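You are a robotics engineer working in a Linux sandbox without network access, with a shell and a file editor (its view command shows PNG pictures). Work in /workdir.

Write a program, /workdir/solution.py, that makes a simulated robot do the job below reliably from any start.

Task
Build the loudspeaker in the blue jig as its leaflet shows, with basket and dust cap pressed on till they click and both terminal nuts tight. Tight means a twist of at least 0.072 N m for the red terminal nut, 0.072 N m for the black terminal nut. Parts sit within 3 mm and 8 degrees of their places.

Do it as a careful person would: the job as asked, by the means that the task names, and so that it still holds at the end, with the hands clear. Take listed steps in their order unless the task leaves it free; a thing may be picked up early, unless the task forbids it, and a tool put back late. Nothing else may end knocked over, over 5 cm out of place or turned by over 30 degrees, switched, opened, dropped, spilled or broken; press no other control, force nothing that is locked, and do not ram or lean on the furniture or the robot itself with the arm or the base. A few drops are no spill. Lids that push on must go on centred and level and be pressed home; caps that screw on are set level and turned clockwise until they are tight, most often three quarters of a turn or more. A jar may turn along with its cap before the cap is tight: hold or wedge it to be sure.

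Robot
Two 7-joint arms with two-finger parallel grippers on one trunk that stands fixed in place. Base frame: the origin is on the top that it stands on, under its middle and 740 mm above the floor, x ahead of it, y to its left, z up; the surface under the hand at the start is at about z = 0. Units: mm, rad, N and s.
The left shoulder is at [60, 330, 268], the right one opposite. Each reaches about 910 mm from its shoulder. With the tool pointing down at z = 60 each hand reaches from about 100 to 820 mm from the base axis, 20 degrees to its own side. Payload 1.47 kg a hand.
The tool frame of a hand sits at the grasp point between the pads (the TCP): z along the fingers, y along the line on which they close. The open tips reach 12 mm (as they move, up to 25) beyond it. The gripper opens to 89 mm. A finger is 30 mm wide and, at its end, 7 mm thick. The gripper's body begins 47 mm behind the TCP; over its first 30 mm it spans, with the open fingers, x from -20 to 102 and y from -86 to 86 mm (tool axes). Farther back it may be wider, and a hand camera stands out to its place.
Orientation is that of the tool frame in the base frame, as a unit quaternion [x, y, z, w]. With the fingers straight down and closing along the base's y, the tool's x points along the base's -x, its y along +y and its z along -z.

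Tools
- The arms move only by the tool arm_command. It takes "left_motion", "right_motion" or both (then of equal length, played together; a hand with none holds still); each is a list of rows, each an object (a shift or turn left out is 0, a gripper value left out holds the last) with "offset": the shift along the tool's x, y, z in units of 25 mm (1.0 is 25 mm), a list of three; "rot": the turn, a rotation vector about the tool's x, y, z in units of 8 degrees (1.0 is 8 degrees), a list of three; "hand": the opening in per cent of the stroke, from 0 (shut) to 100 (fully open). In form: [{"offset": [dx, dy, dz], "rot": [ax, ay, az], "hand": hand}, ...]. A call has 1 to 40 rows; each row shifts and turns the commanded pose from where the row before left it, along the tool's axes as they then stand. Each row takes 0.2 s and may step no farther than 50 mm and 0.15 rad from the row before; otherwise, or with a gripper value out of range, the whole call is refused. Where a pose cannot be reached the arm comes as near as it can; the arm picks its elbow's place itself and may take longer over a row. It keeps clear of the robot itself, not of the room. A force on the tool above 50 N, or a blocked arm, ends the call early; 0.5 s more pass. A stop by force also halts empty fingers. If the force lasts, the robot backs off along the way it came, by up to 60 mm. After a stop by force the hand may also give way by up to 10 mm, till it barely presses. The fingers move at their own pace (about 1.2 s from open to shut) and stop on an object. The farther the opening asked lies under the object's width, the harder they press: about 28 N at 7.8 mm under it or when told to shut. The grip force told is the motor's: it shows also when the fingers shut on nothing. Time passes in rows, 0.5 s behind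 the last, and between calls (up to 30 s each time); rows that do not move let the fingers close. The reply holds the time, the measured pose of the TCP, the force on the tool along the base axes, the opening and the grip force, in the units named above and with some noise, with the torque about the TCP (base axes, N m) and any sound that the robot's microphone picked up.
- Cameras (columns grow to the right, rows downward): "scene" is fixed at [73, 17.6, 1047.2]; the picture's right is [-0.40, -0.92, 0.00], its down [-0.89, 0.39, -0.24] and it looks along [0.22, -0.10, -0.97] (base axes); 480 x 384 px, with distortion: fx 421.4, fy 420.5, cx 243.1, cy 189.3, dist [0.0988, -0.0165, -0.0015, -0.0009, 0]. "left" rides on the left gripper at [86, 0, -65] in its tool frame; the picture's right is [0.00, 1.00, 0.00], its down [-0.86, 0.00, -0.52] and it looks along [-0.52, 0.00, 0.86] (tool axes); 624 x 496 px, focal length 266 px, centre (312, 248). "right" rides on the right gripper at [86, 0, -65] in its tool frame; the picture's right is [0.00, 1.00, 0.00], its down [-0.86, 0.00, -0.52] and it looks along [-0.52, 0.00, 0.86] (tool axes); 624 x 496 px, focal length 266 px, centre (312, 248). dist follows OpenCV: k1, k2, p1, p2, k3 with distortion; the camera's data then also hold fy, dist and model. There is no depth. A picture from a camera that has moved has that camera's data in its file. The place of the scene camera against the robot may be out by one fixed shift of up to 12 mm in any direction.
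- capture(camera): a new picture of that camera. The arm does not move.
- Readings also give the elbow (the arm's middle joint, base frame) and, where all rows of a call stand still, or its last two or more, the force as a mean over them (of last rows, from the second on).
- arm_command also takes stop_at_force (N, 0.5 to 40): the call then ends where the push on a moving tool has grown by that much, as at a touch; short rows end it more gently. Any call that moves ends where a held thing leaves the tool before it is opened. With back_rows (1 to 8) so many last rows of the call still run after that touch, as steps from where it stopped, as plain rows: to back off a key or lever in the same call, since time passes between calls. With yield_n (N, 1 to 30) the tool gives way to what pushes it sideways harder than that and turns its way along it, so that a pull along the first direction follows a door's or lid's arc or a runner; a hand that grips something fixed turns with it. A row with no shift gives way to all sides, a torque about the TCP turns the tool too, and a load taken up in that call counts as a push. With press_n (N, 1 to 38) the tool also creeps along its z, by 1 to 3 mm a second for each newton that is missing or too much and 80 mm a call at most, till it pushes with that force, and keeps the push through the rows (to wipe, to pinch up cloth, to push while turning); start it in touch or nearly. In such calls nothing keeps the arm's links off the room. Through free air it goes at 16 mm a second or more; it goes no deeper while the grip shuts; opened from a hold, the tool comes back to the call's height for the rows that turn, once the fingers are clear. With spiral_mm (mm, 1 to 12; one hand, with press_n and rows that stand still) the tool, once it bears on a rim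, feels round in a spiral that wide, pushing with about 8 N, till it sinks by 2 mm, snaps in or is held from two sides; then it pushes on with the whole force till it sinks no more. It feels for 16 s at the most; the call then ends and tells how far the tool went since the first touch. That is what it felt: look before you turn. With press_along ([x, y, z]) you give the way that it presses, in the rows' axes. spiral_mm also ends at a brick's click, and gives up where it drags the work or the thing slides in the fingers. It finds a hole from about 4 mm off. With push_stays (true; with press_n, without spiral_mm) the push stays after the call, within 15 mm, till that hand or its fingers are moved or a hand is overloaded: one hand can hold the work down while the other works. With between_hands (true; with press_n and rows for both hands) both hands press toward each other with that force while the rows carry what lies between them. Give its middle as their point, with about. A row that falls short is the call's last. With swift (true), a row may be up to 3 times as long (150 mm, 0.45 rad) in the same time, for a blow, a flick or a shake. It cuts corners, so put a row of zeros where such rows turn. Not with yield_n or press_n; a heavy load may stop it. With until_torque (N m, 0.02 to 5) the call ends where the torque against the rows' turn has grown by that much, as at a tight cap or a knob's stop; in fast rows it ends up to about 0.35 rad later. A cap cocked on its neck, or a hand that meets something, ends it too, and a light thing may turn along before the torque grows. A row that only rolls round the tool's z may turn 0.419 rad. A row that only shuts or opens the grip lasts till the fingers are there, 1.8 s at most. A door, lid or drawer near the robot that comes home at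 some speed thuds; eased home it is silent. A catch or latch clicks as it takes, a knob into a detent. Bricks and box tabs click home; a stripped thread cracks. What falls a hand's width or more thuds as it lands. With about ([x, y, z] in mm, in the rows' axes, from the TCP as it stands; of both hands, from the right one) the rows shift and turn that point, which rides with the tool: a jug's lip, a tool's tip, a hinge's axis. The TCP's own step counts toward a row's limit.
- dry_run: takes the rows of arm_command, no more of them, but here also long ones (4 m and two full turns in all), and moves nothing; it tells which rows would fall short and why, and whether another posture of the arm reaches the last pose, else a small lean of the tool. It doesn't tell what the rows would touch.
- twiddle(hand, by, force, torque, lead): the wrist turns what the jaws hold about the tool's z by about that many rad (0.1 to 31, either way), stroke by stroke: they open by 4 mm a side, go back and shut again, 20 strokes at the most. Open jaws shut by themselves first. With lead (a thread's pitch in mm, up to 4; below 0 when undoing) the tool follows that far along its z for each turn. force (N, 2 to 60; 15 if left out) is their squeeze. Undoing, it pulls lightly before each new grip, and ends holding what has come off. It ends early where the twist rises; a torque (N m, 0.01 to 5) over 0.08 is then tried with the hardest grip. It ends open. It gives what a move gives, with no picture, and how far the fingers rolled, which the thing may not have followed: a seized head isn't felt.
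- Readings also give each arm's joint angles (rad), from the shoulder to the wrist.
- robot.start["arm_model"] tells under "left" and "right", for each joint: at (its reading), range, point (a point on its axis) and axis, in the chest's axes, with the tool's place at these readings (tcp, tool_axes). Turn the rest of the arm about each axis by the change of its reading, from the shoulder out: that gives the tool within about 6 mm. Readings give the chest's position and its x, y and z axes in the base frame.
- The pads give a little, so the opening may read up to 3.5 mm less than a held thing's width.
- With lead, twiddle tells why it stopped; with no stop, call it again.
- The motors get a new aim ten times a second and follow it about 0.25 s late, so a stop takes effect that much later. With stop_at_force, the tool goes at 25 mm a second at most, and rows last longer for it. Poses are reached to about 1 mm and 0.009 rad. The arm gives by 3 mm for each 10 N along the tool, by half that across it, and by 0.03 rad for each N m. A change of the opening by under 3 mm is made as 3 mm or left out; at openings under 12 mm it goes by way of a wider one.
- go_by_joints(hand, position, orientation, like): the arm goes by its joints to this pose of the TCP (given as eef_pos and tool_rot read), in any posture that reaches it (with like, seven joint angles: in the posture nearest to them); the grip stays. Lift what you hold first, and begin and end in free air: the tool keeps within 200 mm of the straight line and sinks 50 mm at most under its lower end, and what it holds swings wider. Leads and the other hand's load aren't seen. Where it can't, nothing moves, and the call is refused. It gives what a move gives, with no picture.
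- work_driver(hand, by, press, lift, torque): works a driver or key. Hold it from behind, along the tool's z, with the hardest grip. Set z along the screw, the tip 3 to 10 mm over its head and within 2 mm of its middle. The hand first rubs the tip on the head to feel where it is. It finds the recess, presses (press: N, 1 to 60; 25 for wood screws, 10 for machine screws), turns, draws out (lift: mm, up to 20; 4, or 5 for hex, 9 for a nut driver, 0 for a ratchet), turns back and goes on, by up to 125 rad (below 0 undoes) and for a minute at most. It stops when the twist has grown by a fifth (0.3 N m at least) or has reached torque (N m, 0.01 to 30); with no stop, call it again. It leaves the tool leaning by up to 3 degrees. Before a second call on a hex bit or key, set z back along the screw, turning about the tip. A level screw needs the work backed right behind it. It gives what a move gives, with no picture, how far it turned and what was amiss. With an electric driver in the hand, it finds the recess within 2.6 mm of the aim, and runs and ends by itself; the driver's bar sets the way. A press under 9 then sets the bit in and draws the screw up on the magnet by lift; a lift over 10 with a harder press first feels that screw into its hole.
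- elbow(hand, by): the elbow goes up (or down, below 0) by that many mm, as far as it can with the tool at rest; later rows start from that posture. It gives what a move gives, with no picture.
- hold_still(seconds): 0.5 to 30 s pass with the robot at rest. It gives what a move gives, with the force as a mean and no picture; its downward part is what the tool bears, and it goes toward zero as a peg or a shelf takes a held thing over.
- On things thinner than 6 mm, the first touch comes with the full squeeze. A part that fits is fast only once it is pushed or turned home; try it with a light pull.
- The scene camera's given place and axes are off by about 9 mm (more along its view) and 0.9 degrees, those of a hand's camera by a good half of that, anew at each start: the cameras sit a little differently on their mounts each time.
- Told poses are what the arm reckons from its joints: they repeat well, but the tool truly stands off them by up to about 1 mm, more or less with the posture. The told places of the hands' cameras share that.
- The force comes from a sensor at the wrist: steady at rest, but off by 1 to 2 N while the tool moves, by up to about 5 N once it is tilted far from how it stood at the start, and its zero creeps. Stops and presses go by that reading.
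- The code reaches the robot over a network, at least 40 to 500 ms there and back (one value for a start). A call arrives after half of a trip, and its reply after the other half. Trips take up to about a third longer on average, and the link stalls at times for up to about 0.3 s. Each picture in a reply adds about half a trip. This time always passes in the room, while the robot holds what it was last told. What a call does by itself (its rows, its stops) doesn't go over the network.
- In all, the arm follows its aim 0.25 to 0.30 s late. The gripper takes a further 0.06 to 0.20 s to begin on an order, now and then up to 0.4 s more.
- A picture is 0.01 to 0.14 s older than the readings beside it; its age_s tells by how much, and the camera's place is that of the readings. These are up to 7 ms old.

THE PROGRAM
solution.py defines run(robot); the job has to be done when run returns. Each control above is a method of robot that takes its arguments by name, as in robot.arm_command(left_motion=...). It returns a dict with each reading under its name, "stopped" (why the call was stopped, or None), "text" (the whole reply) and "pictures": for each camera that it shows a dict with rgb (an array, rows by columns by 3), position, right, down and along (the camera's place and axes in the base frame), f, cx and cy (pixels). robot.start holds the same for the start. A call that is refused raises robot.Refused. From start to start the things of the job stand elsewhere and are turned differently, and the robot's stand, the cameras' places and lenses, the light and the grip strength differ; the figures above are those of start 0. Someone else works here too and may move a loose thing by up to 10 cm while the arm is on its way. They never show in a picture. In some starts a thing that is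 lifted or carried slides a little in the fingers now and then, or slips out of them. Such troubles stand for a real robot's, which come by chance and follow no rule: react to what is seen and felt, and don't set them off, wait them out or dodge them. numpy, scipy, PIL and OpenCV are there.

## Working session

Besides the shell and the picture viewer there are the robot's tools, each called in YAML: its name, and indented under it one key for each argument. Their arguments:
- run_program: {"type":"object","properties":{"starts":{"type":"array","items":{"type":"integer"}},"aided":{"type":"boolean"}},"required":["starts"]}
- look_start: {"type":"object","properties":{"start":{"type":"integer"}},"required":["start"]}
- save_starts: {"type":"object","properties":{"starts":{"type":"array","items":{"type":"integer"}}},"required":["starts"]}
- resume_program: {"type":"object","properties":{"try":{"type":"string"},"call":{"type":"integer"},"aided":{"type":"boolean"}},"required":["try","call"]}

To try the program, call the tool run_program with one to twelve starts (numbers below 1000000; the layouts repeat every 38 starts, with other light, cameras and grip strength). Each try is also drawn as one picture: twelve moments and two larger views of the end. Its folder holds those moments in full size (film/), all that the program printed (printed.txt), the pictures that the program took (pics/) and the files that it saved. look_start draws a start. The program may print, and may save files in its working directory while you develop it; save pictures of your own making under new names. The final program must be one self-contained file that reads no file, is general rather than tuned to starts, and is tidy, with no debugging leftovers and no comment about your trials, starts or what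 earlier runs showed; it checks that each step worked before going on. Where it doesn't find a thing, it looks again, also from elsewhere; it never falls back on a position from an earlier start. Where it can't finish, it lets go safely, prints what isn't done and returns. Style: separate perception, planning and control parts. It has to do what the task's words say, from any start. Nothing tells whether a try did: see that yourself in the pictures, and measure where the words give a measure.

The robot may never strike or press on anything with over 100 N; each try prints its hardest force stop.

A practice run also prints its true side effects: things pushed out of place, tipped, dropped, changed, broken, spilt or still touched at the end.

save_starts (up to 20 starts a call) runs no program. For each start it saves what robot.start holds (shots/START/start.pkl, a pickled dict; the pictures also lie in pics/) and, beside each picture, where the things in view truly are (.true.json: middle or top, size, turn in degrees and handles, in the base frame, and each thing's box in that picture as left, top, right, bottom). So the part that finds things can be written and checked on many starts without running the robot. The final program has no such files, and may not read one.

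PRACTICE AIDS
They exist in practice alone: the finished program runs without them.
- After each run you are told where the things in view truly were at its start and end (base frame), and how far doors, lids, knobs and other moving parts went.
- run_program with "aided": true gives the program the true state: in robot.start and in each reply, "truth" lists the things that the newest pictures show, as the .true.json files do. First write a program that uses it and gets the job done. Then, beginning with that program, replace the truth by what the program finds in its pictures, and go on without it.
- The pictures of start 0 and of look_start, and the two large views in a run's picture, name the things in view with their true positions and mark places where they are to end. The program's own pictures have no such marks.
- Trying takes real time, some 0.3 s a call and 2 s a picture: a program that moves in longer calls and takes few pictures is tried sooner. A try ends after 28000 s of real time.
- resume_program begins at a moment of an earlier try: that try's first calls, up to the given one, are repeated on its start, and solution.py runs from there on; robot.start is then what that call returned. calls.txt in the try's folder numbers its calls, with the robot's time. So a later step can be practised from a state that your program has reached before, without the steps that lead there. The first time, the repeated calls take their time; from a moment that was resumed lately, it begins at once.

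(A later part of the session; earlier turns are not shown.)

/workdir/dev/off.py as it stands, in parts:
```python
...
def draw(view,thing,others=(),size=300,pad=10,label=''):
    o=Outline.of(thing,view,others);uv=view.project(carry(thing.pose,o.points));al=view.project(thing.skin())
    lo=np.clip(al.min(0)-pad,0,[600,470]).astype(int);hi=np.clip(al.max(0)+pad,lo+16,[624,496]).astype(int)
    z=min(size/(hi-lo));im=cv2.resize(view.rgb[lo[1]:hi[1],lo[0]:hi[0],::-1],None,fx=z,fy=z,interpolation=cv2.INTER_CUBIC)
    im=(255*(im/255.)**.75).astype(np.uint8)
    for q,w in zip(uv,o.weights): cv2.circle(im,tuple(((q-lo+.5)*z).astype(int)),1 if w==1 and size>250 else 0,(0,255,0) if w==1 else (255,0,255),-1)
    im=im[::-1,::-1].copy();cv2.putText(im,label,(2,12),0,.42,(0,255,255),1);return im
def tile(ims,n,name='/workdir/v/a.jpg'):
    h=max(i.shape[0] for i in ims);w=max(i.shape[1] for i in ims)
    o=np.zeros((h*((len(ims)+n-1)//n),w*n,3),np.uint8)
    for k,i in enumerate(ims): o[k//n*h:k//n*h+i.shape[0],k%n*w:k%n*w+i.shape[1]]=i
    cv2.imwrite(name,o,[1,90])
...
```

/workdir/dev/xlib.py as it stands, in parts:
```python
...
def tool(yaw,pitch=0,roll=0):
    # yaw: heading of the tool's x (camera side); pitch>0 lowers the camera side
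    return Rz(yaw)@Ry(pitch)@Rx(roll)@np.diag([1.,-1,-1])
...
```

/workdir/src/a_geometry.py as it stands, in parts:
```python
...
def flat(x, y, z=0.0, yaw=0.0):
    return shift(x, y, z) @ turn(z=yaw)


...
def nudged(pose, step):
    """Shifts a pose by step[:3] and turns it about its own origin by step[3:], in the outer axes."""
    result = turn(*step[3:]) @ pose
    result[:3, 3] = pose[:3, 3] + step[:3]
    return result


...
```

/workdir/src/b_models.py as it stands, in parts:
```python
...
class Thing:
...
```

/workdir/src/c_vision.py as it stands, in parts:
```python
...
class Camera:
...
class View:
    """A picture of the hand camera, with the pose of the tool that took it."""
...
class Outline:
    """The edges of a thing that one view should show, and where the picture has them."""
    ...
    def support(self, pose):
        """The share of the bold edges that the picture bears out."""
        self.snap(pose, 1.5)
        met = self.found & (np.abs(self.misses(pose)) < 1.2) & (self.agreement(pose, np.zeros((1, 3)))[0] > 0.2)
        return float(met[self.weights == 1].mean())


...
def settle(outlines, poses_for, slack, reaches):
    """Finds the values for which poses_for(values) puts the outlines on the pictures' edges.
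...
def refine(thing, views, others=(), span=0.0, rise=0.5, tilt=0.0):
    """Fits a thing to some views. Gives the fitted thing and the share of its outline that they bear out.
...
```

```bash
cd /workdir; ls runs; cat > dev/t2.py <<'E'
exec(open('/workdir/dev/off.py').read())
for f in sorted(glob.glob('runs/*/shots.pkl'))[-3:]:
    S=pickle.load(open(f,'rb'));cam=Camera()
    V=[View(s,cam,w*.889) for s,w in zip(S,[100,60,25,80,40]+[100]*99)]
    jig=Thing(JIG,flat(385.5,-135));t=time.time()
    O=[Outline.of(jig,v) for v in V[:5]];print(time.time()-t,V[0].grain)
    def pf(x):
        cam.mount=nudged(CAMERA_MOUNT,x[6:]);return [nudged(jig.pose,x[:6])]*5
    x=settle(O,pf,[5,5,.5,0,0,3,5,5,5,1,1,1],(16,12,8,5,3,2,1.5,1.5));jig.pose=pf(x)[0];print(f,x,time.time()-t,[round(o.support(jig.pose),2) for o in O])
    for s,v in zip(S,V):
        th,q=refine(jig,[v],rise=3);d=th.place-jig.place
        if '38' in f or s['tag']=='cal': print(s['tag'],s['age_s'],'tcp',s['tcp'],'camtold-tcp',v.tool[:3,3]-s['tcp'],'err(camtold)',d,'err(tcp)',d+s['tcp']-v.tool[:3,3],round(q,2))
tile([draw(v,jig,size=450) for v in V[:3]],3)
E
python3 dev/t2.py
```

```text
002_start1
004_start0
005_start0
006_start0
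007_start0
008_start0
009_start0
009_start38
009_start76
0.052659034729003906 0.07668492138385773
runs/009_start0/shots.pkl [ 0.44  0.13  0.03  0.    0.    0.12 -0.74 -3.08  3.23  0.05 -1.26  0.26] 0.0919642448425293 [0.86, 0.87, 0.89, 0.86, 0.83]
cal 0.105 tcp [ 365.1 -134.8  110.5] camtold-tcp [ 0.68 -0.07 -0.71] err(camtold) [-0.13  0.24 -0.53] err(tcp) [-0.81  0.31  0.17] 0.87
cal 0.134 tcp [ 364.8 -135.2  139.7] camtold-tcp [ 1.07 -0.17 -0.71] err(camtold) [0.21 0.02 0.12] err(tcp) [-0.87  0.19  0.84] 0.86
cal 0.117 tcp [ 364.4 -135.3  109.5] camtold-tcp [ 1.03  0.33 -0.35] err(camtold) [0.02 0.06 0.14] err(tcp) [-1.01 -0.27  0.5 ] 0.88
cal 0.133 tcp [ 365.  -134.6  139.9] camtold-tcp [ 0.72  0.22 -0.45] err(camtold) [0.13 0.05 0.27] err(tcp) [-0.59 -0.16  0.72] 0.87
cal 0.105 tcp [ 365.6 -134.8  110.1] camtold-tcp [ 0.48 -0.1  -0.66] err(camtold) [ 0.06 -0.14 -0.01] err(tcp) [-0.42 -0.04  0.65] 0.85
0.053870439529418945 0.08771553575992584
runs/009_start38/shots.pkl [-0.77 -1.16 -0.02  0.    0.   -0.37 -3.03 -2.19 -2.32 -0.24 -0.06  0.02] 0.09291672706604004 [0.89, 0.87, 0.86, 0.89, 0.84]
cal 0.038 tcp [ 365.2 -134.6  109.7] camtold-tcp [-0.73 -0.88 -0.57] err(camtold) [-0.08  0.24 -0.32] err(tcp) [0.65 1.12 0.25] 0.9
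cal 0.033 tcp [ 365.  -134.7  139.5] camtold-tcp [-0.03 -1.2  -0.31] err(camtold) [ 0.48 -0.07  0.58] err(tcp) [0.51 1.13 0.89] 0.88
cal 0.044 tcp [ 365.  -135.1  110.1] camtold-tcp [ 0.09 -0.97 -0.51] err(camtold) [0.12 0.2  0.47] err(tcp) [0.03 1.17 0.98] 0.89
cal 0.039 tcp [ 365.  -135.5  140.1] camtold-tcp [-0.08 -0.47 -0.81] err(camtold) [-0.05 -0.02 -0.13] err(tcp) [0.02 0.45 0.67] 0.9
cal 0.043 tcp [ 365.2 -135.1  109.7] camtold-tcp [-0.52 -0.82 -0.78] err(camtold) [ 0.14 -0.1  -0.29] err(tcp) [0.65 0.72 0.49] 0.87
step 0.024 tcp [ 365.1 -135.1  110. ] camtold-tcp [ 0.22 -0.79 -0.61] err(camtold) [-0.04  0.3   0.07] err(tcp) [-0.26  1.09  0.68] 0.88
step 0.033 tcp [ 365.1 -135.2  110. ] camtold-tcp [ 0.21 -0.69 -0.71] err(camtold) [-0.05  0.3  -0.08] err(tcp) [-0.26  0.99  0.63] 0.89
step 0.041 tcp [ 366.1 -135.1  109.9] camtold-tcp [ 0.11 -0.77 -0.71] err(camtold) [0.23 0.34 0.23] err(tcp) [0.12 1.11 0.95] 0.89
step 0.049 tcp [ 366.  -135.1  109.9] camtold-tcp [ 0.11 -0.78 -0.72] err(camtold) [0.09 0.33 0.14] err(tcp) [-0.02  1.1   0.86] 0.9
step 0.024 tcp [ 366.  -135.1  109.9] camtold-tcp [ 0.12 -0.78 -0.72] err(camtold) [0.07 0.34 0.13] err(tcp) [-0.05  1.12  0.85] 0.89
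step 0.032 tcp [ 366.  -135.1  109.9] camtold-tcp [ 0.11 -0.78 -0.72] err(camtold) [0.09 0.36 0.14] err(tcp) [-0.02  1.13  0.86] 0.89
step 0.04 tcp [ 366.  -135.1  109.9] camtold-tcp [ 0.11 -0.78 -0.72] err(camtold) [0.09 0.33 0.17] err(tcp) [-0.02  1.11  0.89] 0.9
step 0.048 tcp [ 366.  -135.1  109.9] camtold-tcp [ 0.11 -0.77 -0.71] err(camtold) [0.04 0.34 0.13] err(tcp) [-0.07  1.12  0.84] 0.89
step 0.033 tcp [ 365.  -135.2  110. ] camtold-tcp [ 0.23 -0.95 -0.8 ] err(camtold) [-0.16  0.08 -0.2 ] err(tcp) [-0.39  1.02  0.6 ] 0.9
step 0.042 tcp [ 365.  -135.2  110. ] camtold-tcp [ 0.23 -0.94 -0.9 ] err(camtold) [-0.13  0.06 -0.19] err(tcp) [-0.35  1.01  0.71] 0.89
step 0.04 tcp [ 365.  -135.2  110. ] camtold-tcp [ 0.23 -0.94 -0.8 ] err(camtold) [-0.13  0.06 -0.1 ] err(tcp) [-0.35  1.01  0.7 ] 0.89
step 0.025 tcp [ 365.  -135.2  110. ] camtold-tcp [ 0.23 -0.94 -0.9 ] err(camtold) [-0.11  0.07 -0.12] err(tcp) [-0.34  1.01  0.78] 0.88
step 0.036 tcp [ 365.2 -136.1  109.7] camtold-tcp [ 0.   -1.11 -0.69] err(camtold) [ 0.11  0.02 -0.  ] err(tcp) [0.11 1.13 0.68] 0.9
step 0.054 tcp [ 366.2 -136.1  109.6] camtold-tcp [ 0.01 -1.03 -0.58] err(camtold) [0.18 0.08 0.24] err(tcp) [0.18 1.11 0.82] 0.89
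step 0.036 tcp [ 366.3 -136.2  109.7] camtold-tcp [-0.18 -0.83 -0.6 ] err(camtold) [0.13 0.14 0.2 ] err(tcp) [0.31 0.97 0.8 ] 0.9
step 0.044 tcp [ 366.3 -136.2  109.7] camtold-tcp [-0.18 -0.83 -0.6 ] err(camtold) [0.15 0.14 0.17] err(tcp) [0.33 0.98 0.77] 0.9
step 0.052 tcp [ 366.  -136.1  108.5] camtold-tcp [ 0.09 -1.05 -0.66] err(camtold) [0.15 0.1  0.09] err(tcp) [0.05 1.15 0.74] 0.89
step 0.037 tcp [ 366.1 -136.1  108.6] camtold-tcp [ 0.   -1.04 -0.67] err(camtold) [0.07 0.04 0.17] err(tcp) [0.07 1.08 0.85] 0.9
big 0.045 tcp [ 394.3 -125.9  108.6] camtold-tcp [-0.23 -1.21 -0.54] err(camtold) [0.14 0.09 0.48] err(tcp) [0.38 1.3  1.02] 0.87
big2 0.052 tcp [ 394.3 -125.9  108.6] camtold-tcp [-0.39 -1.21 -0.6 ] err(camtold) [0.17 0.17 0.41] err(tcp) [0.56 1.39 1.01] 0.89
big3 0.037 tcp [ 393.8 -126.1  108.7] camtold-tcp [ 0.03 -1.01 -0.62] err(camtold) [0.18 0.19 0.48] err(tcp) [0.16 1.2  1.09] 0.88
big 0.035 tcp [ 404.6 -154.9  108.9] camtold-tcp [-0.29 -0.72 -0.63] err(camtold) [0.14 0.22 0.21] err(tcp) [0.43 0.94 0.84] 0.92
big2 0.042 tcp [ 404.6 -154.9  108.9] camtold-tcp [-0.57 -0.41 -0.72] err(camtold) [0.21 0.1  0.19] err(tcp) [0.78 0.51 0.91] 0.91
big3 0.05 tcp [ 404.  -154.4  108.7] camtold-tcp [ 0.03 -0.83 -0.51] err(camtold) [0.19 0.09 0.28] err(tcp) [0.16 0.92 0.78] 0.9
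big 0.024 tcp [ 375.7 -164.9  108.7] camtold-tcp [ 0.08 -0.92 -0.78] err(camtold) [ 0.38  0.09 -0.2 ] err(tcp) [0.31 1.02 0.57] 0.9
big2 0.031 tcp [ 375.7 -164.9  108.7] camtold-tcp [ 0.23 -0.92 -0.72] err(camtold) [ 0.28 -0.01 -0.22] err(tcp) [0.04 0.91 0.51] 0.9
big3 0.049 tcp [ 376.1 -164.8  108.7] camtold-tcp [-0.08 -0.92 -0.81] err(camtold) [ 0.26  0.02 -0.26] err(tcp) [0.34 0.94 0.55] 0.89
big 0.034 tcp [ 365.7 -135.8  108.3] camtold-tcp [ 0.12 -1.02 -0.36] err(camtold) [0.3  0.07 0.41] err(tcp) [0.18 1.1  0.77] 0.88
big2 0.051 tcp [ 365.7 -135.8  108.3] camtold-tcp [ 0.21 -1.23 -0.29] err(camtold) [0.26 0.04 0.35] err(tcp) [0.05 1.27 0.64] 0.9
big3 0.026 tcp [ 366.  -136.1  108.5] camtold-tcp [ 0.02 -1.11 -0.41] err(camtold) [0.21 0.04 0.25] err(tcp) [0.19 1.15 0.65] 0.89
big 0.034 tcp [ 366.2 -136.3  149. ] camtold-tcp [-0.23 -1.14 -1.2 ] err(camtold) [0.27 0.09 0.72] err(tcp) [0.51 1.23 1.92] 0.85
big2 0.031 tcp [ 366.2 -136.3  149. ] camtold-tcp [-0.27 -1.18 -1.24] err(camtold) [0.32 0.08 0.84] err(tcp) [0.59 1.26 2.07] 0.86
big3 0.038 tcp [ 365.8 -136.6  148.1] camtold-tcp [ 0.11 -0.9  -0.5 ] err(camtold) [0.36 0.09 0.77] err(tcp) [0.25 1.   1.27] 0.87
big 0.053 tcp [ 365.2 -136.8  108.5] camtold-tcp [ 0.65 -0.65 -0.61] err(camtold) [ 0.05  0.23 -0.02] err(tcp) [-0.61  0.89  0.59] 0.89
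big2 0.027 tcp [ 365.2 -136.8  108.5] camtold-tcp [ 0.68 -0.74 -0.55] err(camtold) [ 0.07  0.16 -0.14] err(tcp) [-0.62  0.9   0.41] 0.89
big3 0.035 tcp [ 365.4 -136.7  108.8] camtold-tcp [ 0.59 -0.81 -0.77] err(camtold) [ 0.02  0.19 -0.2 ] err(tcp) [-0.58  1.    0.58] 0.91
goj 0.034 tcp [ 364.9 -134.5  109.7] camtold-tcp [ 0.15 -0.81 -0.49] err(camtold) [0.24 0.18 0.2 ] err(tcp) [0.09 0.99 0.7 ] 0.94
goj2 0.03 tcp [ 364.9 -134.5  109.7] camtold-tcp [ 0.09 -0.87 -0.49] err(camtold) [0.2  0.14 0.25] err(tcp) [0.11 1.01 0.74] 0.92
goj3 0.028 tcp [ 364.9 -134.5  109.6] camtold-tcp [ 0.15 -0.83 -0.49] err(camtold) [0.23 0.19 0.1 ] err(tcp) [0.08 1.03 0.59] 0.91
goj 0.041 tcp [ 365.2 -135.4  110.5] camtold-tcp [ 0.15 -1.12 -0.83] err(camtold) [ 0.37 -0.14 -0.21] err(tcp) [0.22 0.98 0.62] 0.86
goj2 0.048 tcp [ 365.2 -135.4  110.5] camtold-tcp [ 0.13 -1.09 -0.81] err(camtold) [ 0.36 -0.14 -0.1 ] err(tcp) [0.23 0.95 0.71] 0.85
goj3 0.023 tcp [ 365.1 -135.4  110.4] camtold-tcp [ 0.21 -1.14 -0.79] err(camtold) [ 0.45 -0.2  -0.06] err(tcp) [0.24 0.94 0.73] 0.86
goj 0.035 tcp [ 365.  -135.2  110.3] camtold-tcp [ 0.02 -0.85 -0.78] err(camtold) [0.34 0.15 0.29] err(tcp) [0.32 1.   1.08] 0.87
goj2 0.052 tcp [ 365.  -135.2  110.3] camtold-tcp [-0.   -0.79 -0.78] err(camtold) [0.38 0.2  0.32] err(tcp) [0.38 0.99 1.1 ] 0.88
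goj3 0.05 tcp [ 365.  -135.2  110.4] camtold-tcp [-0.01 -0.83 -0.89] err(camtold) [0.4  0.17 0.32] err(tcp) [0.42 1.   1.21] 0.86
0.055909156799316406 0.07577110767364502
runs/009_start76/shots.pkl [-0.72  0.81  0.08  0.    0.   -0.26 -6.64 -0.55  8.27 -0.15  0.18  0.08] 0.09540176391601562 [0.88, 0.88, 0.9, 0.89, 0.83]
cal 0.03 tcp [ 364.9 -134.8  110. ] camtold-tcp [-0.51  0.12 -0.73] err(camtold) [-0.05 -0.08 -0.32] err(tcp) [ 0.46 -0.2   0.42] 0.89
cal 0.023 tcp [ 364.8 -134.9  140.4] camtold-tcp [-0.35  0.1  -0.6 ] err(camtold) [ 0.08 -0.02  0.29] err(tcp) [ 0.43 -0.12  0.89] 0.87
cal 0.027 tcp [ 365.3 -134.7  110.3] camtold-tcp [-0.25  0.64 -0.66] err(camtold) [0.17 0.2  0.28] err(tcp) [ 0.42 -0.45  0.94] 0.89
cal 0.05 tcp [ 364.9 -135.1  139.5] camtold-tcp [ 0.01  0.92 -0.52] err(camtold) [ 0.12 -0.15 -0.02] err(tcp) [ 0.1  -1.07  0.5 ] 0.91
cal 0.053 tcp [ 364.7 -135.1  109.9] camtold-tcp [-0.88  0.85 -0.63] err(camtold) [-0.02  0.   -0.21] err(tcp) [ 0.86 -0.85  0.42] 0.86
```

```bash
cd /workdir && ls -la . src dev runs | head -100 && cat src/a_geometry.py
```

```text
.:
total 44
drwxr-xr-x  9 agent agent 4096 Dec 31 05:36 .
drwxr-xr-x 22 root  root  4096 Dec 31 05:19 ..
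drwxr-xr-x  2 agent agent 4096 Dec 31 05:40 dev
drwxr-xr-x  2 agent agent 4096 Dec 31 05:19 pics
drwxr-xr-x 11 agent agent 4096 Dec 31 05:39 runs
drwxr-xr-x 40 agent agent 4096 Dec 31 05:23 shots
-rw-r--r--  1 agent agent 5408 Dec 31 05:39 solution.py
drwxr-xr-x  2 agent agent 4096 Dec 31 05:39 src
drwxr-xr-x  3 agent agent 4096 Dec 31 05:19 start0
drwxr-xr-x  2 agent agent 4096 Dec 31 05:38 v

dev:
total 76
drwxr-xr-x 2 agent agent 4096 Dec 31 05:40 .
drwxr-xr-x 9 agent agent 4096 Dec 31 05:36 ..
-rw-r--r-- 1 agent agent 2713 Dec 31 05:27 ba.py
-rw-r--r-- 1 agent agent  293 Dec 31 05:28 cal0.pkl
-rw-r--r-- 1 agent agent  196 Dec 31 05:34 cal0r.pkl
-rw-r--r-- 1 agent agent 4468 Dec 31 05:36 dims.py
-rw-r--r-- 1 agent agent  879 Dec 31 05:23 e1.py
-rw-r--r-- 1 agent agent 1618 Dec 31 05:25 e2.py
-rw-r--r-- 1 agent agent 2194 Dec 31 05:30 e3.py
-rw-r--r-- 1 agent agent 1624 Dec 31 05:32 e4.py
-rw-r--r-- 1 agent agent  839 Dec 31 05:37 e5.py
-rw-r--r-- 1 agent agent  783 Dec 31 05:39 e6.py
-rw-r--r-- 1 agent agent 1766 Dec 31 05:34 meas.py
-rw-r--r-- 1 agent agent 1812 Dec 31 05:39 off.py
-rw-r--r-- 1 agent agent  761 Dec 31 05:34 t1.py
-rw-r--r-- 1 agent agent  893 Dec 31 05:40 t2.py
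-rw-r--r-- 1 agent agent 4625 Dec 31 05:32 xlib.py

runs:
total 44
drwxr-xr-x 11 agent agent 4096 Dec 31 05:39 .
drwxr-xr-x  9 agent agent 4096 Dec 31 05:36 ..
drwxr-xr-x  3 agent agent 4096 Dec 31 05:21 002_start1
drwxr-xr-x  4 agent agent 4096 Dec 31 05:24 004_start0
drwxr-xr-x  4 agent agent 4096 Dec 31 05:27 005_start0
drwxr-xr-x  4 agent agent 4096 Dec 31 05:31 006_start0
drwxr-xr-x  4 agent agent 4096 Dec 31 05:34 007_start0
drwxr-xr-x  4 agent agent 4096 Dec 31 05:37 008_start0
drwxr-xr-x  4 agent agent 4096 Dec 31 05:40 009_start0
drwxr-xr-x  4 agent agent 4096 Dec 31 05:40 009_start38
drwxr-xr-x  4 agent agent 4096 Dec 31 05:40 009_start76

src:
total 36
drwxr-xr-x 2 agent agent  4096 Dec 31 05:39 .
drwxr-xr-x 9 agent agent  4096 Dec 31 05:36 ..
-rw-r--r-- 1 agent agent  2967 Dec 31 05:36 a_geometry.py
-rw-r--r-- 1 agent agent 10770 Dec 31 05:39 b_models.py
-rw-r--r-- 1 agent agent  9469 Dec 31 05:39 c_vision.py
"""Builds the loudspeaker in the blue jig, in the order of its leaflet.

The file has five parts: geometry, models of the things, perception, planning and control.
Lengths are in mm, forces in N, and angles in degrees except for joints. A pose is a 4 x 4 matrix.
"""
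import itertools
import re
from dataclasses import dataclass, field

import cv2
import numpy as np
from scipy import ndimage
from scipy.optimize import least_squares
from scipy.spatial.transform import Rotation

# ======================================================================================
# Geometry
# ======================================================================================

UP = np.array([0.0, 0.0, 1.0])


def shift(x=0.0, y=0.0, z=0.0):
    pose = np.eye(4)
    pose[:3, 3] = x, y, z
    return pose


def turn(x=0.0, y=0.0, z=0.0):
    """The pose that turns by a rotation vector."""
    pose = np.eye(4)
    pose[:3, :3] = cv2.Rodrigues(np.radians([x, y, z]).astype(float))[0]
    return pose


def flat(x, y, z=0.0, yaw=0.0):
    return shift(x, y, z) @ turn(z=yaw)


def inverse(pose):
    result = np.eye(4)
    result[:3, :3] = pose[:3, :3].T
    result[:3, 3] = -pose[:3, :3].T @ pose[:3, 3]
    return result


def carry(pose, points):
    """Takes points from a pose's own frame to the frame that the pose is given in."""
    return np.asarray(points, float) @ pose[:3, :3].T + pose[:3, 3]


def nudged(pose, step):
    """Shifts a pose by step[:3] and turns it about its own origin by step[3:], in the outer axes."""
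    result = turn(*step[3:]) @ pose
    result[:3, 3] = pose[:3, 3] + step[:3]
    return result


def step_between(start, end):
    """The step that nudges one pose into another."""
    rotation = Rotation.from_matrix(end[:3, :3] @ start[:3, :3].T).as_rotvec(degrees=True)
    return np.r_[end[:3, 3] - start[:3, 3], rotation]


def length(vectors):
    return np.linalg.norm(vectors, axis=-1)


def unit(vectors):
    return vectors / np.maximum(length(vectors), 1e-9)[..., None]


def wrap(degrees):
    return (degrees + 180.0) % 360.0 - 180.0


def heading(vector):
    return float(np.degrees(np.arctan2(vector[1], vector[0])))


def toward(degrees):
    """Level unit vectors with these headings."""
    angle = np.radians(degrees)
    return np.stack([np.cos(angle), np.sin(angle), np.zeros_like(angle)], -1)


def yaw_of(pose):
    return heading(pose[:3, 0])


def tilt_of(pose):
    return float(np.degrees(np.arccos(np.clip(pose[2, 2], -1, 1))))


def apart(first, second):
    """The level distance between two poses."""
    return float(length(first[:2, 3] - second[:2, 3]))


def spaced(start, end, spacing):
    """The middles of equal pieces, none longer than the spacing, of a line or an interval."""
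    start, end = np.asarray(start, float), np.asarray(end, float)
    count = max(1, int(np.ceil(np.linalg.norm(end - start) / spacing)))
    return start + np.multiply.outer((np.arange(count) + 0.5) / count, end - start)
```

```bash
cd /workdir && cat src/b_models.py
```

```text
# ======================================================================================
# Models of the things
# ======================================================================================


def line_edge(start, end, spacing):
    """Points along a straight edge, each with the edge's direction, as rows of six."""
    points = spaced(start, end, spacing)
    return np.c_[points, np.tile(unit(np.subtract(end, start)), (len(points), 1))]


class Lathe:
    """A solid of revolution about an upright axis. Its profile of (r, z) runs anticlockwise."""

    CELL = 0.1

    def __init__(self, paint, profile, at=(0.0, 0.0), arc=180.0):
        self.paint, self.arc, self.at = paint, arc, np.array([*at, 0.0])
        self.profile = np.array(profile, float)
        self.sides = list(zip(self.profile, np.roll(self.profile, -1, 0)))
        cells = np.round(self.profile / self.CELL).astype(np.int32) + [0, 1]
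        section = np.zeros(cells.max(0)[::-1] + 2, np.uint8)
        self.section = cv2.erode(cv2.fillPoly(section, [cells], 1), None).astype(bool)

    def contains(self, points):
        x, y, z = np.moveaxis(points - self.at, -1, 0)
        rows = np.clip(z / self.CELL + 1.5, 0, self.section.shape[0] - 1).astype(int)
        columns = np.minimum(np.sqrt(x * x + y * y) / self.CELL + 0.5, self.section.shape[1] - 1)
        inside = self.section[rows, columns.astype(int)]
        return inside if self.arc >= 180 else inside & (np.abs(y) < x * np.tan(np.radians(self.arc)))

    def point(self, corner, angle):
        return self.at + corner[0] * toward(angle) + corner[1] * UP

    def circle(self, corner, spacing):
        angles = spaced(-self.arc, self.arc, np.degrees(spacing / corner[0]))
        return np.c_[self.point(corner, angles), toward(angles + 90)]

    def edges(self, eye, spacing):
        """Its creases, and the lines where its curved sides turn away from the eye."""
        found = [self.circle(corner, spacing) for corner in self.profile if corner[0] > 0]
        eye = eye - self.at
        for start, end in self.sides:
            out, up = end - start
            angles = [-self.arc, self.arc] if self.arc < 180 else []
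            if abs(up) > 1 and start[0] + end[0] > 0:
                cosine = (start[0] + (eye[2] - start[1]) * out / up) / max(length(eye[:2]), 1e-6)
                if abs(cosine) < 1:
                    angles += [wrap(heading(eye) + side * np.degrees(np.arccos(cosine))) for side in (1, -1)]
            found += [line_edge(self.point(start, angle), self.point(end, angle), spacing)
                      for angle in angles if abs(angle) <= self.arc]
        return np.vstack(found)

    def skin(self, spacing):
        return np.vstack([self.circle(corner, spacing)[:, :3] for start, end in self.sides
                          for corner in [start, *spaced(start, end, spacing)] if corner[0] > 0])


class Box:
    """A cuboid between two corners, which are given in the frame of a pose."""

    def __init__(self, paint, low, high, pose=np.eye(4)):
        self.paint = paint
        self.half = np.abs(np.subtract(high, low)) / 2
        self.pose = pose @ shift(*np.add(low, high) / 2)

    def contains(self, points):
        return (np.abs(carry(inverse(self.pose), points)) < self.half - 0.05).all(-1)

    def distance(self, points):
        beyond = np.abs(carry(inverse(self.pose), points)) - self.half
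        return length(np.maximum(beyond, 0)) + np.minimum(beyond.max(-1), 0)

    def hides(self, eye, points, margin):
        eye, points = carry(inverse(self.pose), eye), carry(inverse(self.pose), points)
        faces = np.array([-self.half - margin, self.half + margin])[:, None]
        crossings = (faces - eye) / (points - eye + 1e-9)
        enters, leaves = crossings.min(0).max(-1), crossings.max(0).min(-1)
        return np.maximum(enters, 0) < np.minimum(leaves, 1)

    def edges(self, eye, spacing):
        corners = [np.array(signs) for signs in itertools.product((-1, 1), repeat=3)]
        return np.vstack([line_edge(*carry(self.pose, [a * self.half, b * self.half]), spacing)
                          for a, b in itertools.combinations(corners, 2) if (a != b).sum() == 1])

    def skin(self, spacing):
        axes = [np.linspace(-1, 1, int(2 * half / spacing) + 2) for half in self.half]
        grid = np.stack(np.meshgrid(*axes), -1).reshape(-1, 3)
        return carry(self.pose, grid[np.abs(grid).max(1) == 1] * self.half)


class Shape:
    """The union of some solids. It stands on z = 0."""

    def __init__(self, name, solids, round_=True):
        self.name, self.solids, self.round = name, solids, round_
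        rough = np.vstack([solid.skin(8.0) for solid in solids])
        self.radius, self.height = length(rough[:, :2]).max(), rough[:, 2].max()
        self.spacing = max(0.8, self.radius / 22)
        skins = [solid.skin(1.5 * self.spacing) for solid in solids]
        self.skin = np.vstack(skins)
        self.skin_paints = np.repeat([solid.paint for solid in solids], [len(skin) for skin in skins])
        self.bounds = np.array([self.skin.min(0) - 0.5, self.skin.max(0) + 0.5])

    def __repr__(self):
        return self.name

    def trace(self, eye, points):
        """For rays from the eye through the points: the paint first met ('' for none), and how far off."""
        rays = unit(points - eye)
        crossings = (self.bounds[:, None] - eye) / (rays + 1e-9)
        enters, leaves = crossings.min(0).max(-1), crossings.max(0).min(-1)
        depths = np.linspace(enters, leaves, int(np.clip((leaves - enters).max() / 0.4, 8, 110)), axis=1)
        samples = eye + rays[:, None] * depths[..., None]
        paints, nearest = np.full(len(points), '', self.skin_paints.dtype), np.full(len(points), np.inf)
        for solid in self.solids:
            depth = np.where(solid.contains(samples), depths, np.inf).min(1)
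            paints[depth < nearest] = solid.paint
            nearest = np.minimum(nearest, depth)
        return paints, nearest

    def visible_edges(self, eye):
        """Edge points that the eye sees, their directions, and whether the paint changes across them."""
        edges = np.vstack([solid.edges(eye, self.spacing) for solid in self.solids])
        points, along = edges[:, :3], edges[:, 3:]
        across = 0.45 * unit(np.cross(along, points - eye))
        (left, left_depth), (right, right_depth) = (self.trace(eye, points + side * across) for side in (1, -1))
        depth = length(points - eye)
        seen = (np.maximum(left_depth, right_depth) > depth - 0.6) & (np.minimum(left_depth, right_depth) > depth - 6)
        return points[seen], along[seen], (left != right)[seen]


def tube(paint, inner, outer, bottom, top, **where):
    return Lathe(paint, [(inner, bottom), (outer, bottom), (outer, top), (inner, top)], **where)


def pin(radius, bottom, top, point, at):
    """A steel pin with a pointed end."""
    profile = [(0, bottom), (radius, bottom), (radius, top - point), (1, top), (0, top)]
    return Lathe('steel', profile, at)


def collar(paint):
    return Shape(f'{paint} collar', [tube(paint, 3.0, 7.5, 0, 8)])


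def nut(paint):
    profile = [(2.5, 0), (7.5, 0), (7.5, 2), (10.5, 2), (10.5, 12), (2.5, 12)]
    return Shape(f'{paint} nut', [Lathe(paint, profile)])


STUDS = {'red': (-78.0, 18.0), 'black': (-78.0, -18.0)}
GASKET_RADIUS = 55.9

POLE_PLATE = Shape('pole plate', [Lathe('steel', [
    (0, 0), (28, 0), (28, 4), (15.5, 4), (15.5, 5.7), (14.3, 7), (9, 7), (9, 21), (8, 22), (0, 22)])])
COPPER_RING = Shape('copper ring', [Lathe('copper', [
    (10.3, 0), (13, 0), (13, 5.7), (10.3, 5.7), (9.6, 5), (9.6, 0.7)])])
MAGNET = Shape('ring magnet', [tube('black', 16.1, 28.9, 0, 12)])
TOP_PLATE = Shape('top plate', [Lathe('brass', [
    (11.8, 0), (15, 0), (15, 2), (27, 2), (27, 7), (14.4, 7), (14.4, 11), (12.4, 11), (11.8, 10.4)])])
BASKET = Shape('basket', [
    Lathe('steel', [(15, 0), (32.5, 0), (32.5, 14), (31, 14), (29.6, 12.5), (29.6, 11), (23.3, 11), (23.3, 3),
                    (15, 3)]),
    Lathe('steel', [(48, 36), (64, 36), (64, 43), (62, 43), (61, 42), (61, 40.5), (56.5, 40.5), (56.5, 39),
                    (48.5, 39)]),
    Box('board', (-90, -29.5, 35), (-62, 29.5, 38)),
    *(pin(2.4, 38, 57, 2, at) for at in STUDS.values())], round_=False)
COLLARS = {paint: collar(paint) for paint in STUDS}
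NUTS = {paint: nut(paint) for paint in STUDS}
SPIDER = Shape('spider', [Lathe('amber', [(11.3, 0), (28.8, 0), (28.8, 1.6), (13.8, 2), (13.8, 7.8), (11.3, 7.8)])])
CONE = Shape('cone', [
    Lathe('black', [(10.4, 24.5), (44, 44), (56, 44), (56, 45.3), (50.5, 45.3), (48.5, 48), (45.5, 48),
                    (43, 45.3), (10.4, 26.5)]),
    tube('copper', 9.4, 10.5, 0, 46)])
DUST_CAP = Shape('dust cap', [Lathe('black', [
    (0, 0), (14.9, 0), (14.9, 6), (12.6, 9.6), (9, 12.2), (4.6, 13.6), (0, 14)])])
GASKET = Shape('gasket segment', [tube('grey', 51.3, 60.5, 0, 9, at=(-GASKET_RADIUS, 0), arc=40)], round_=False)
JIG = Shape('jig', [
    Box('blue', (-93.4, -51.4, 0), (45.7, 51.4, 6)), tube('blue', 29.3, 33.7, 6, 9),
    *(pin(4.5, 6, 76, 5, (-77, side * 35.3)) for side in (1, -1))], round_=False)
CONE_STAND = Shape('cone stand', [Box('wood', (-35, -35, 0), (35, 35, 8)), tube('wood', 0, 8.5, 8, 24)], round_=False)
LEAFLET = Shape('leaflet', [Box('paper', (0, -210, -2), (326, 210, 0), shift(z=1.5) @ turn(y=-54))], round_=False)


@dataclass(eq=False)
class Thing:
    shape: Shape
    pose: np.ndarray

    @property
    def place(self):
        return self.pose[:3, 3]

    @property
    def middle(self):
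        return carry(self.pose, UP * self.shape.height / 2)

    def skin(self):
        return carry(self.pose, self.shape.skin)


FULL_OPENING = 88.9
CAMERA_MOUNT = shift(86, 0, -65) @ turn(y=-31.15) @ turn(z=90)


def tip_reach(opening):
    """How far the fingertips stand beyond the TCP. They swing on links of 55 mm."""
    return np.sqrt(55.0 ** 2 - (opening / 2 - 9) ** 2) - 29.9


def finger_boxes(opening):
    """Pad, rib, pivot and knuckle of each finger, in the tool frame."""
    tips = [turn(z=side) @ shift(0, opening / 2, tip_reach(opening)) for side in (0, 180)]
    corners = [((-15.5, 0, -38), (15.5, 7, 0)), ((-10, 7, -38), (10, 13, -6)),
               ((-14, 0, -55), (14, 24, -35)), ((-9, 10, -85), (9, 55 - opening / 7, -50))]
    return [Box('black', low, high, tip) for low, high in corners for tip in tips]


def hand_boxes(opening):
    """The fingers, the gripper's body and the camera, in the tool frame."""
    return finger_boxes(opening) + [Box('white', (-34, -54, -150), (34, 54, -47)),
                                    Box('black', (-58, -18, -125), (-30, 18, -80)),
                                    Box('black', (-14, -14, -30), (14, 14, 0), CAMERA_MOUNT)]
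```

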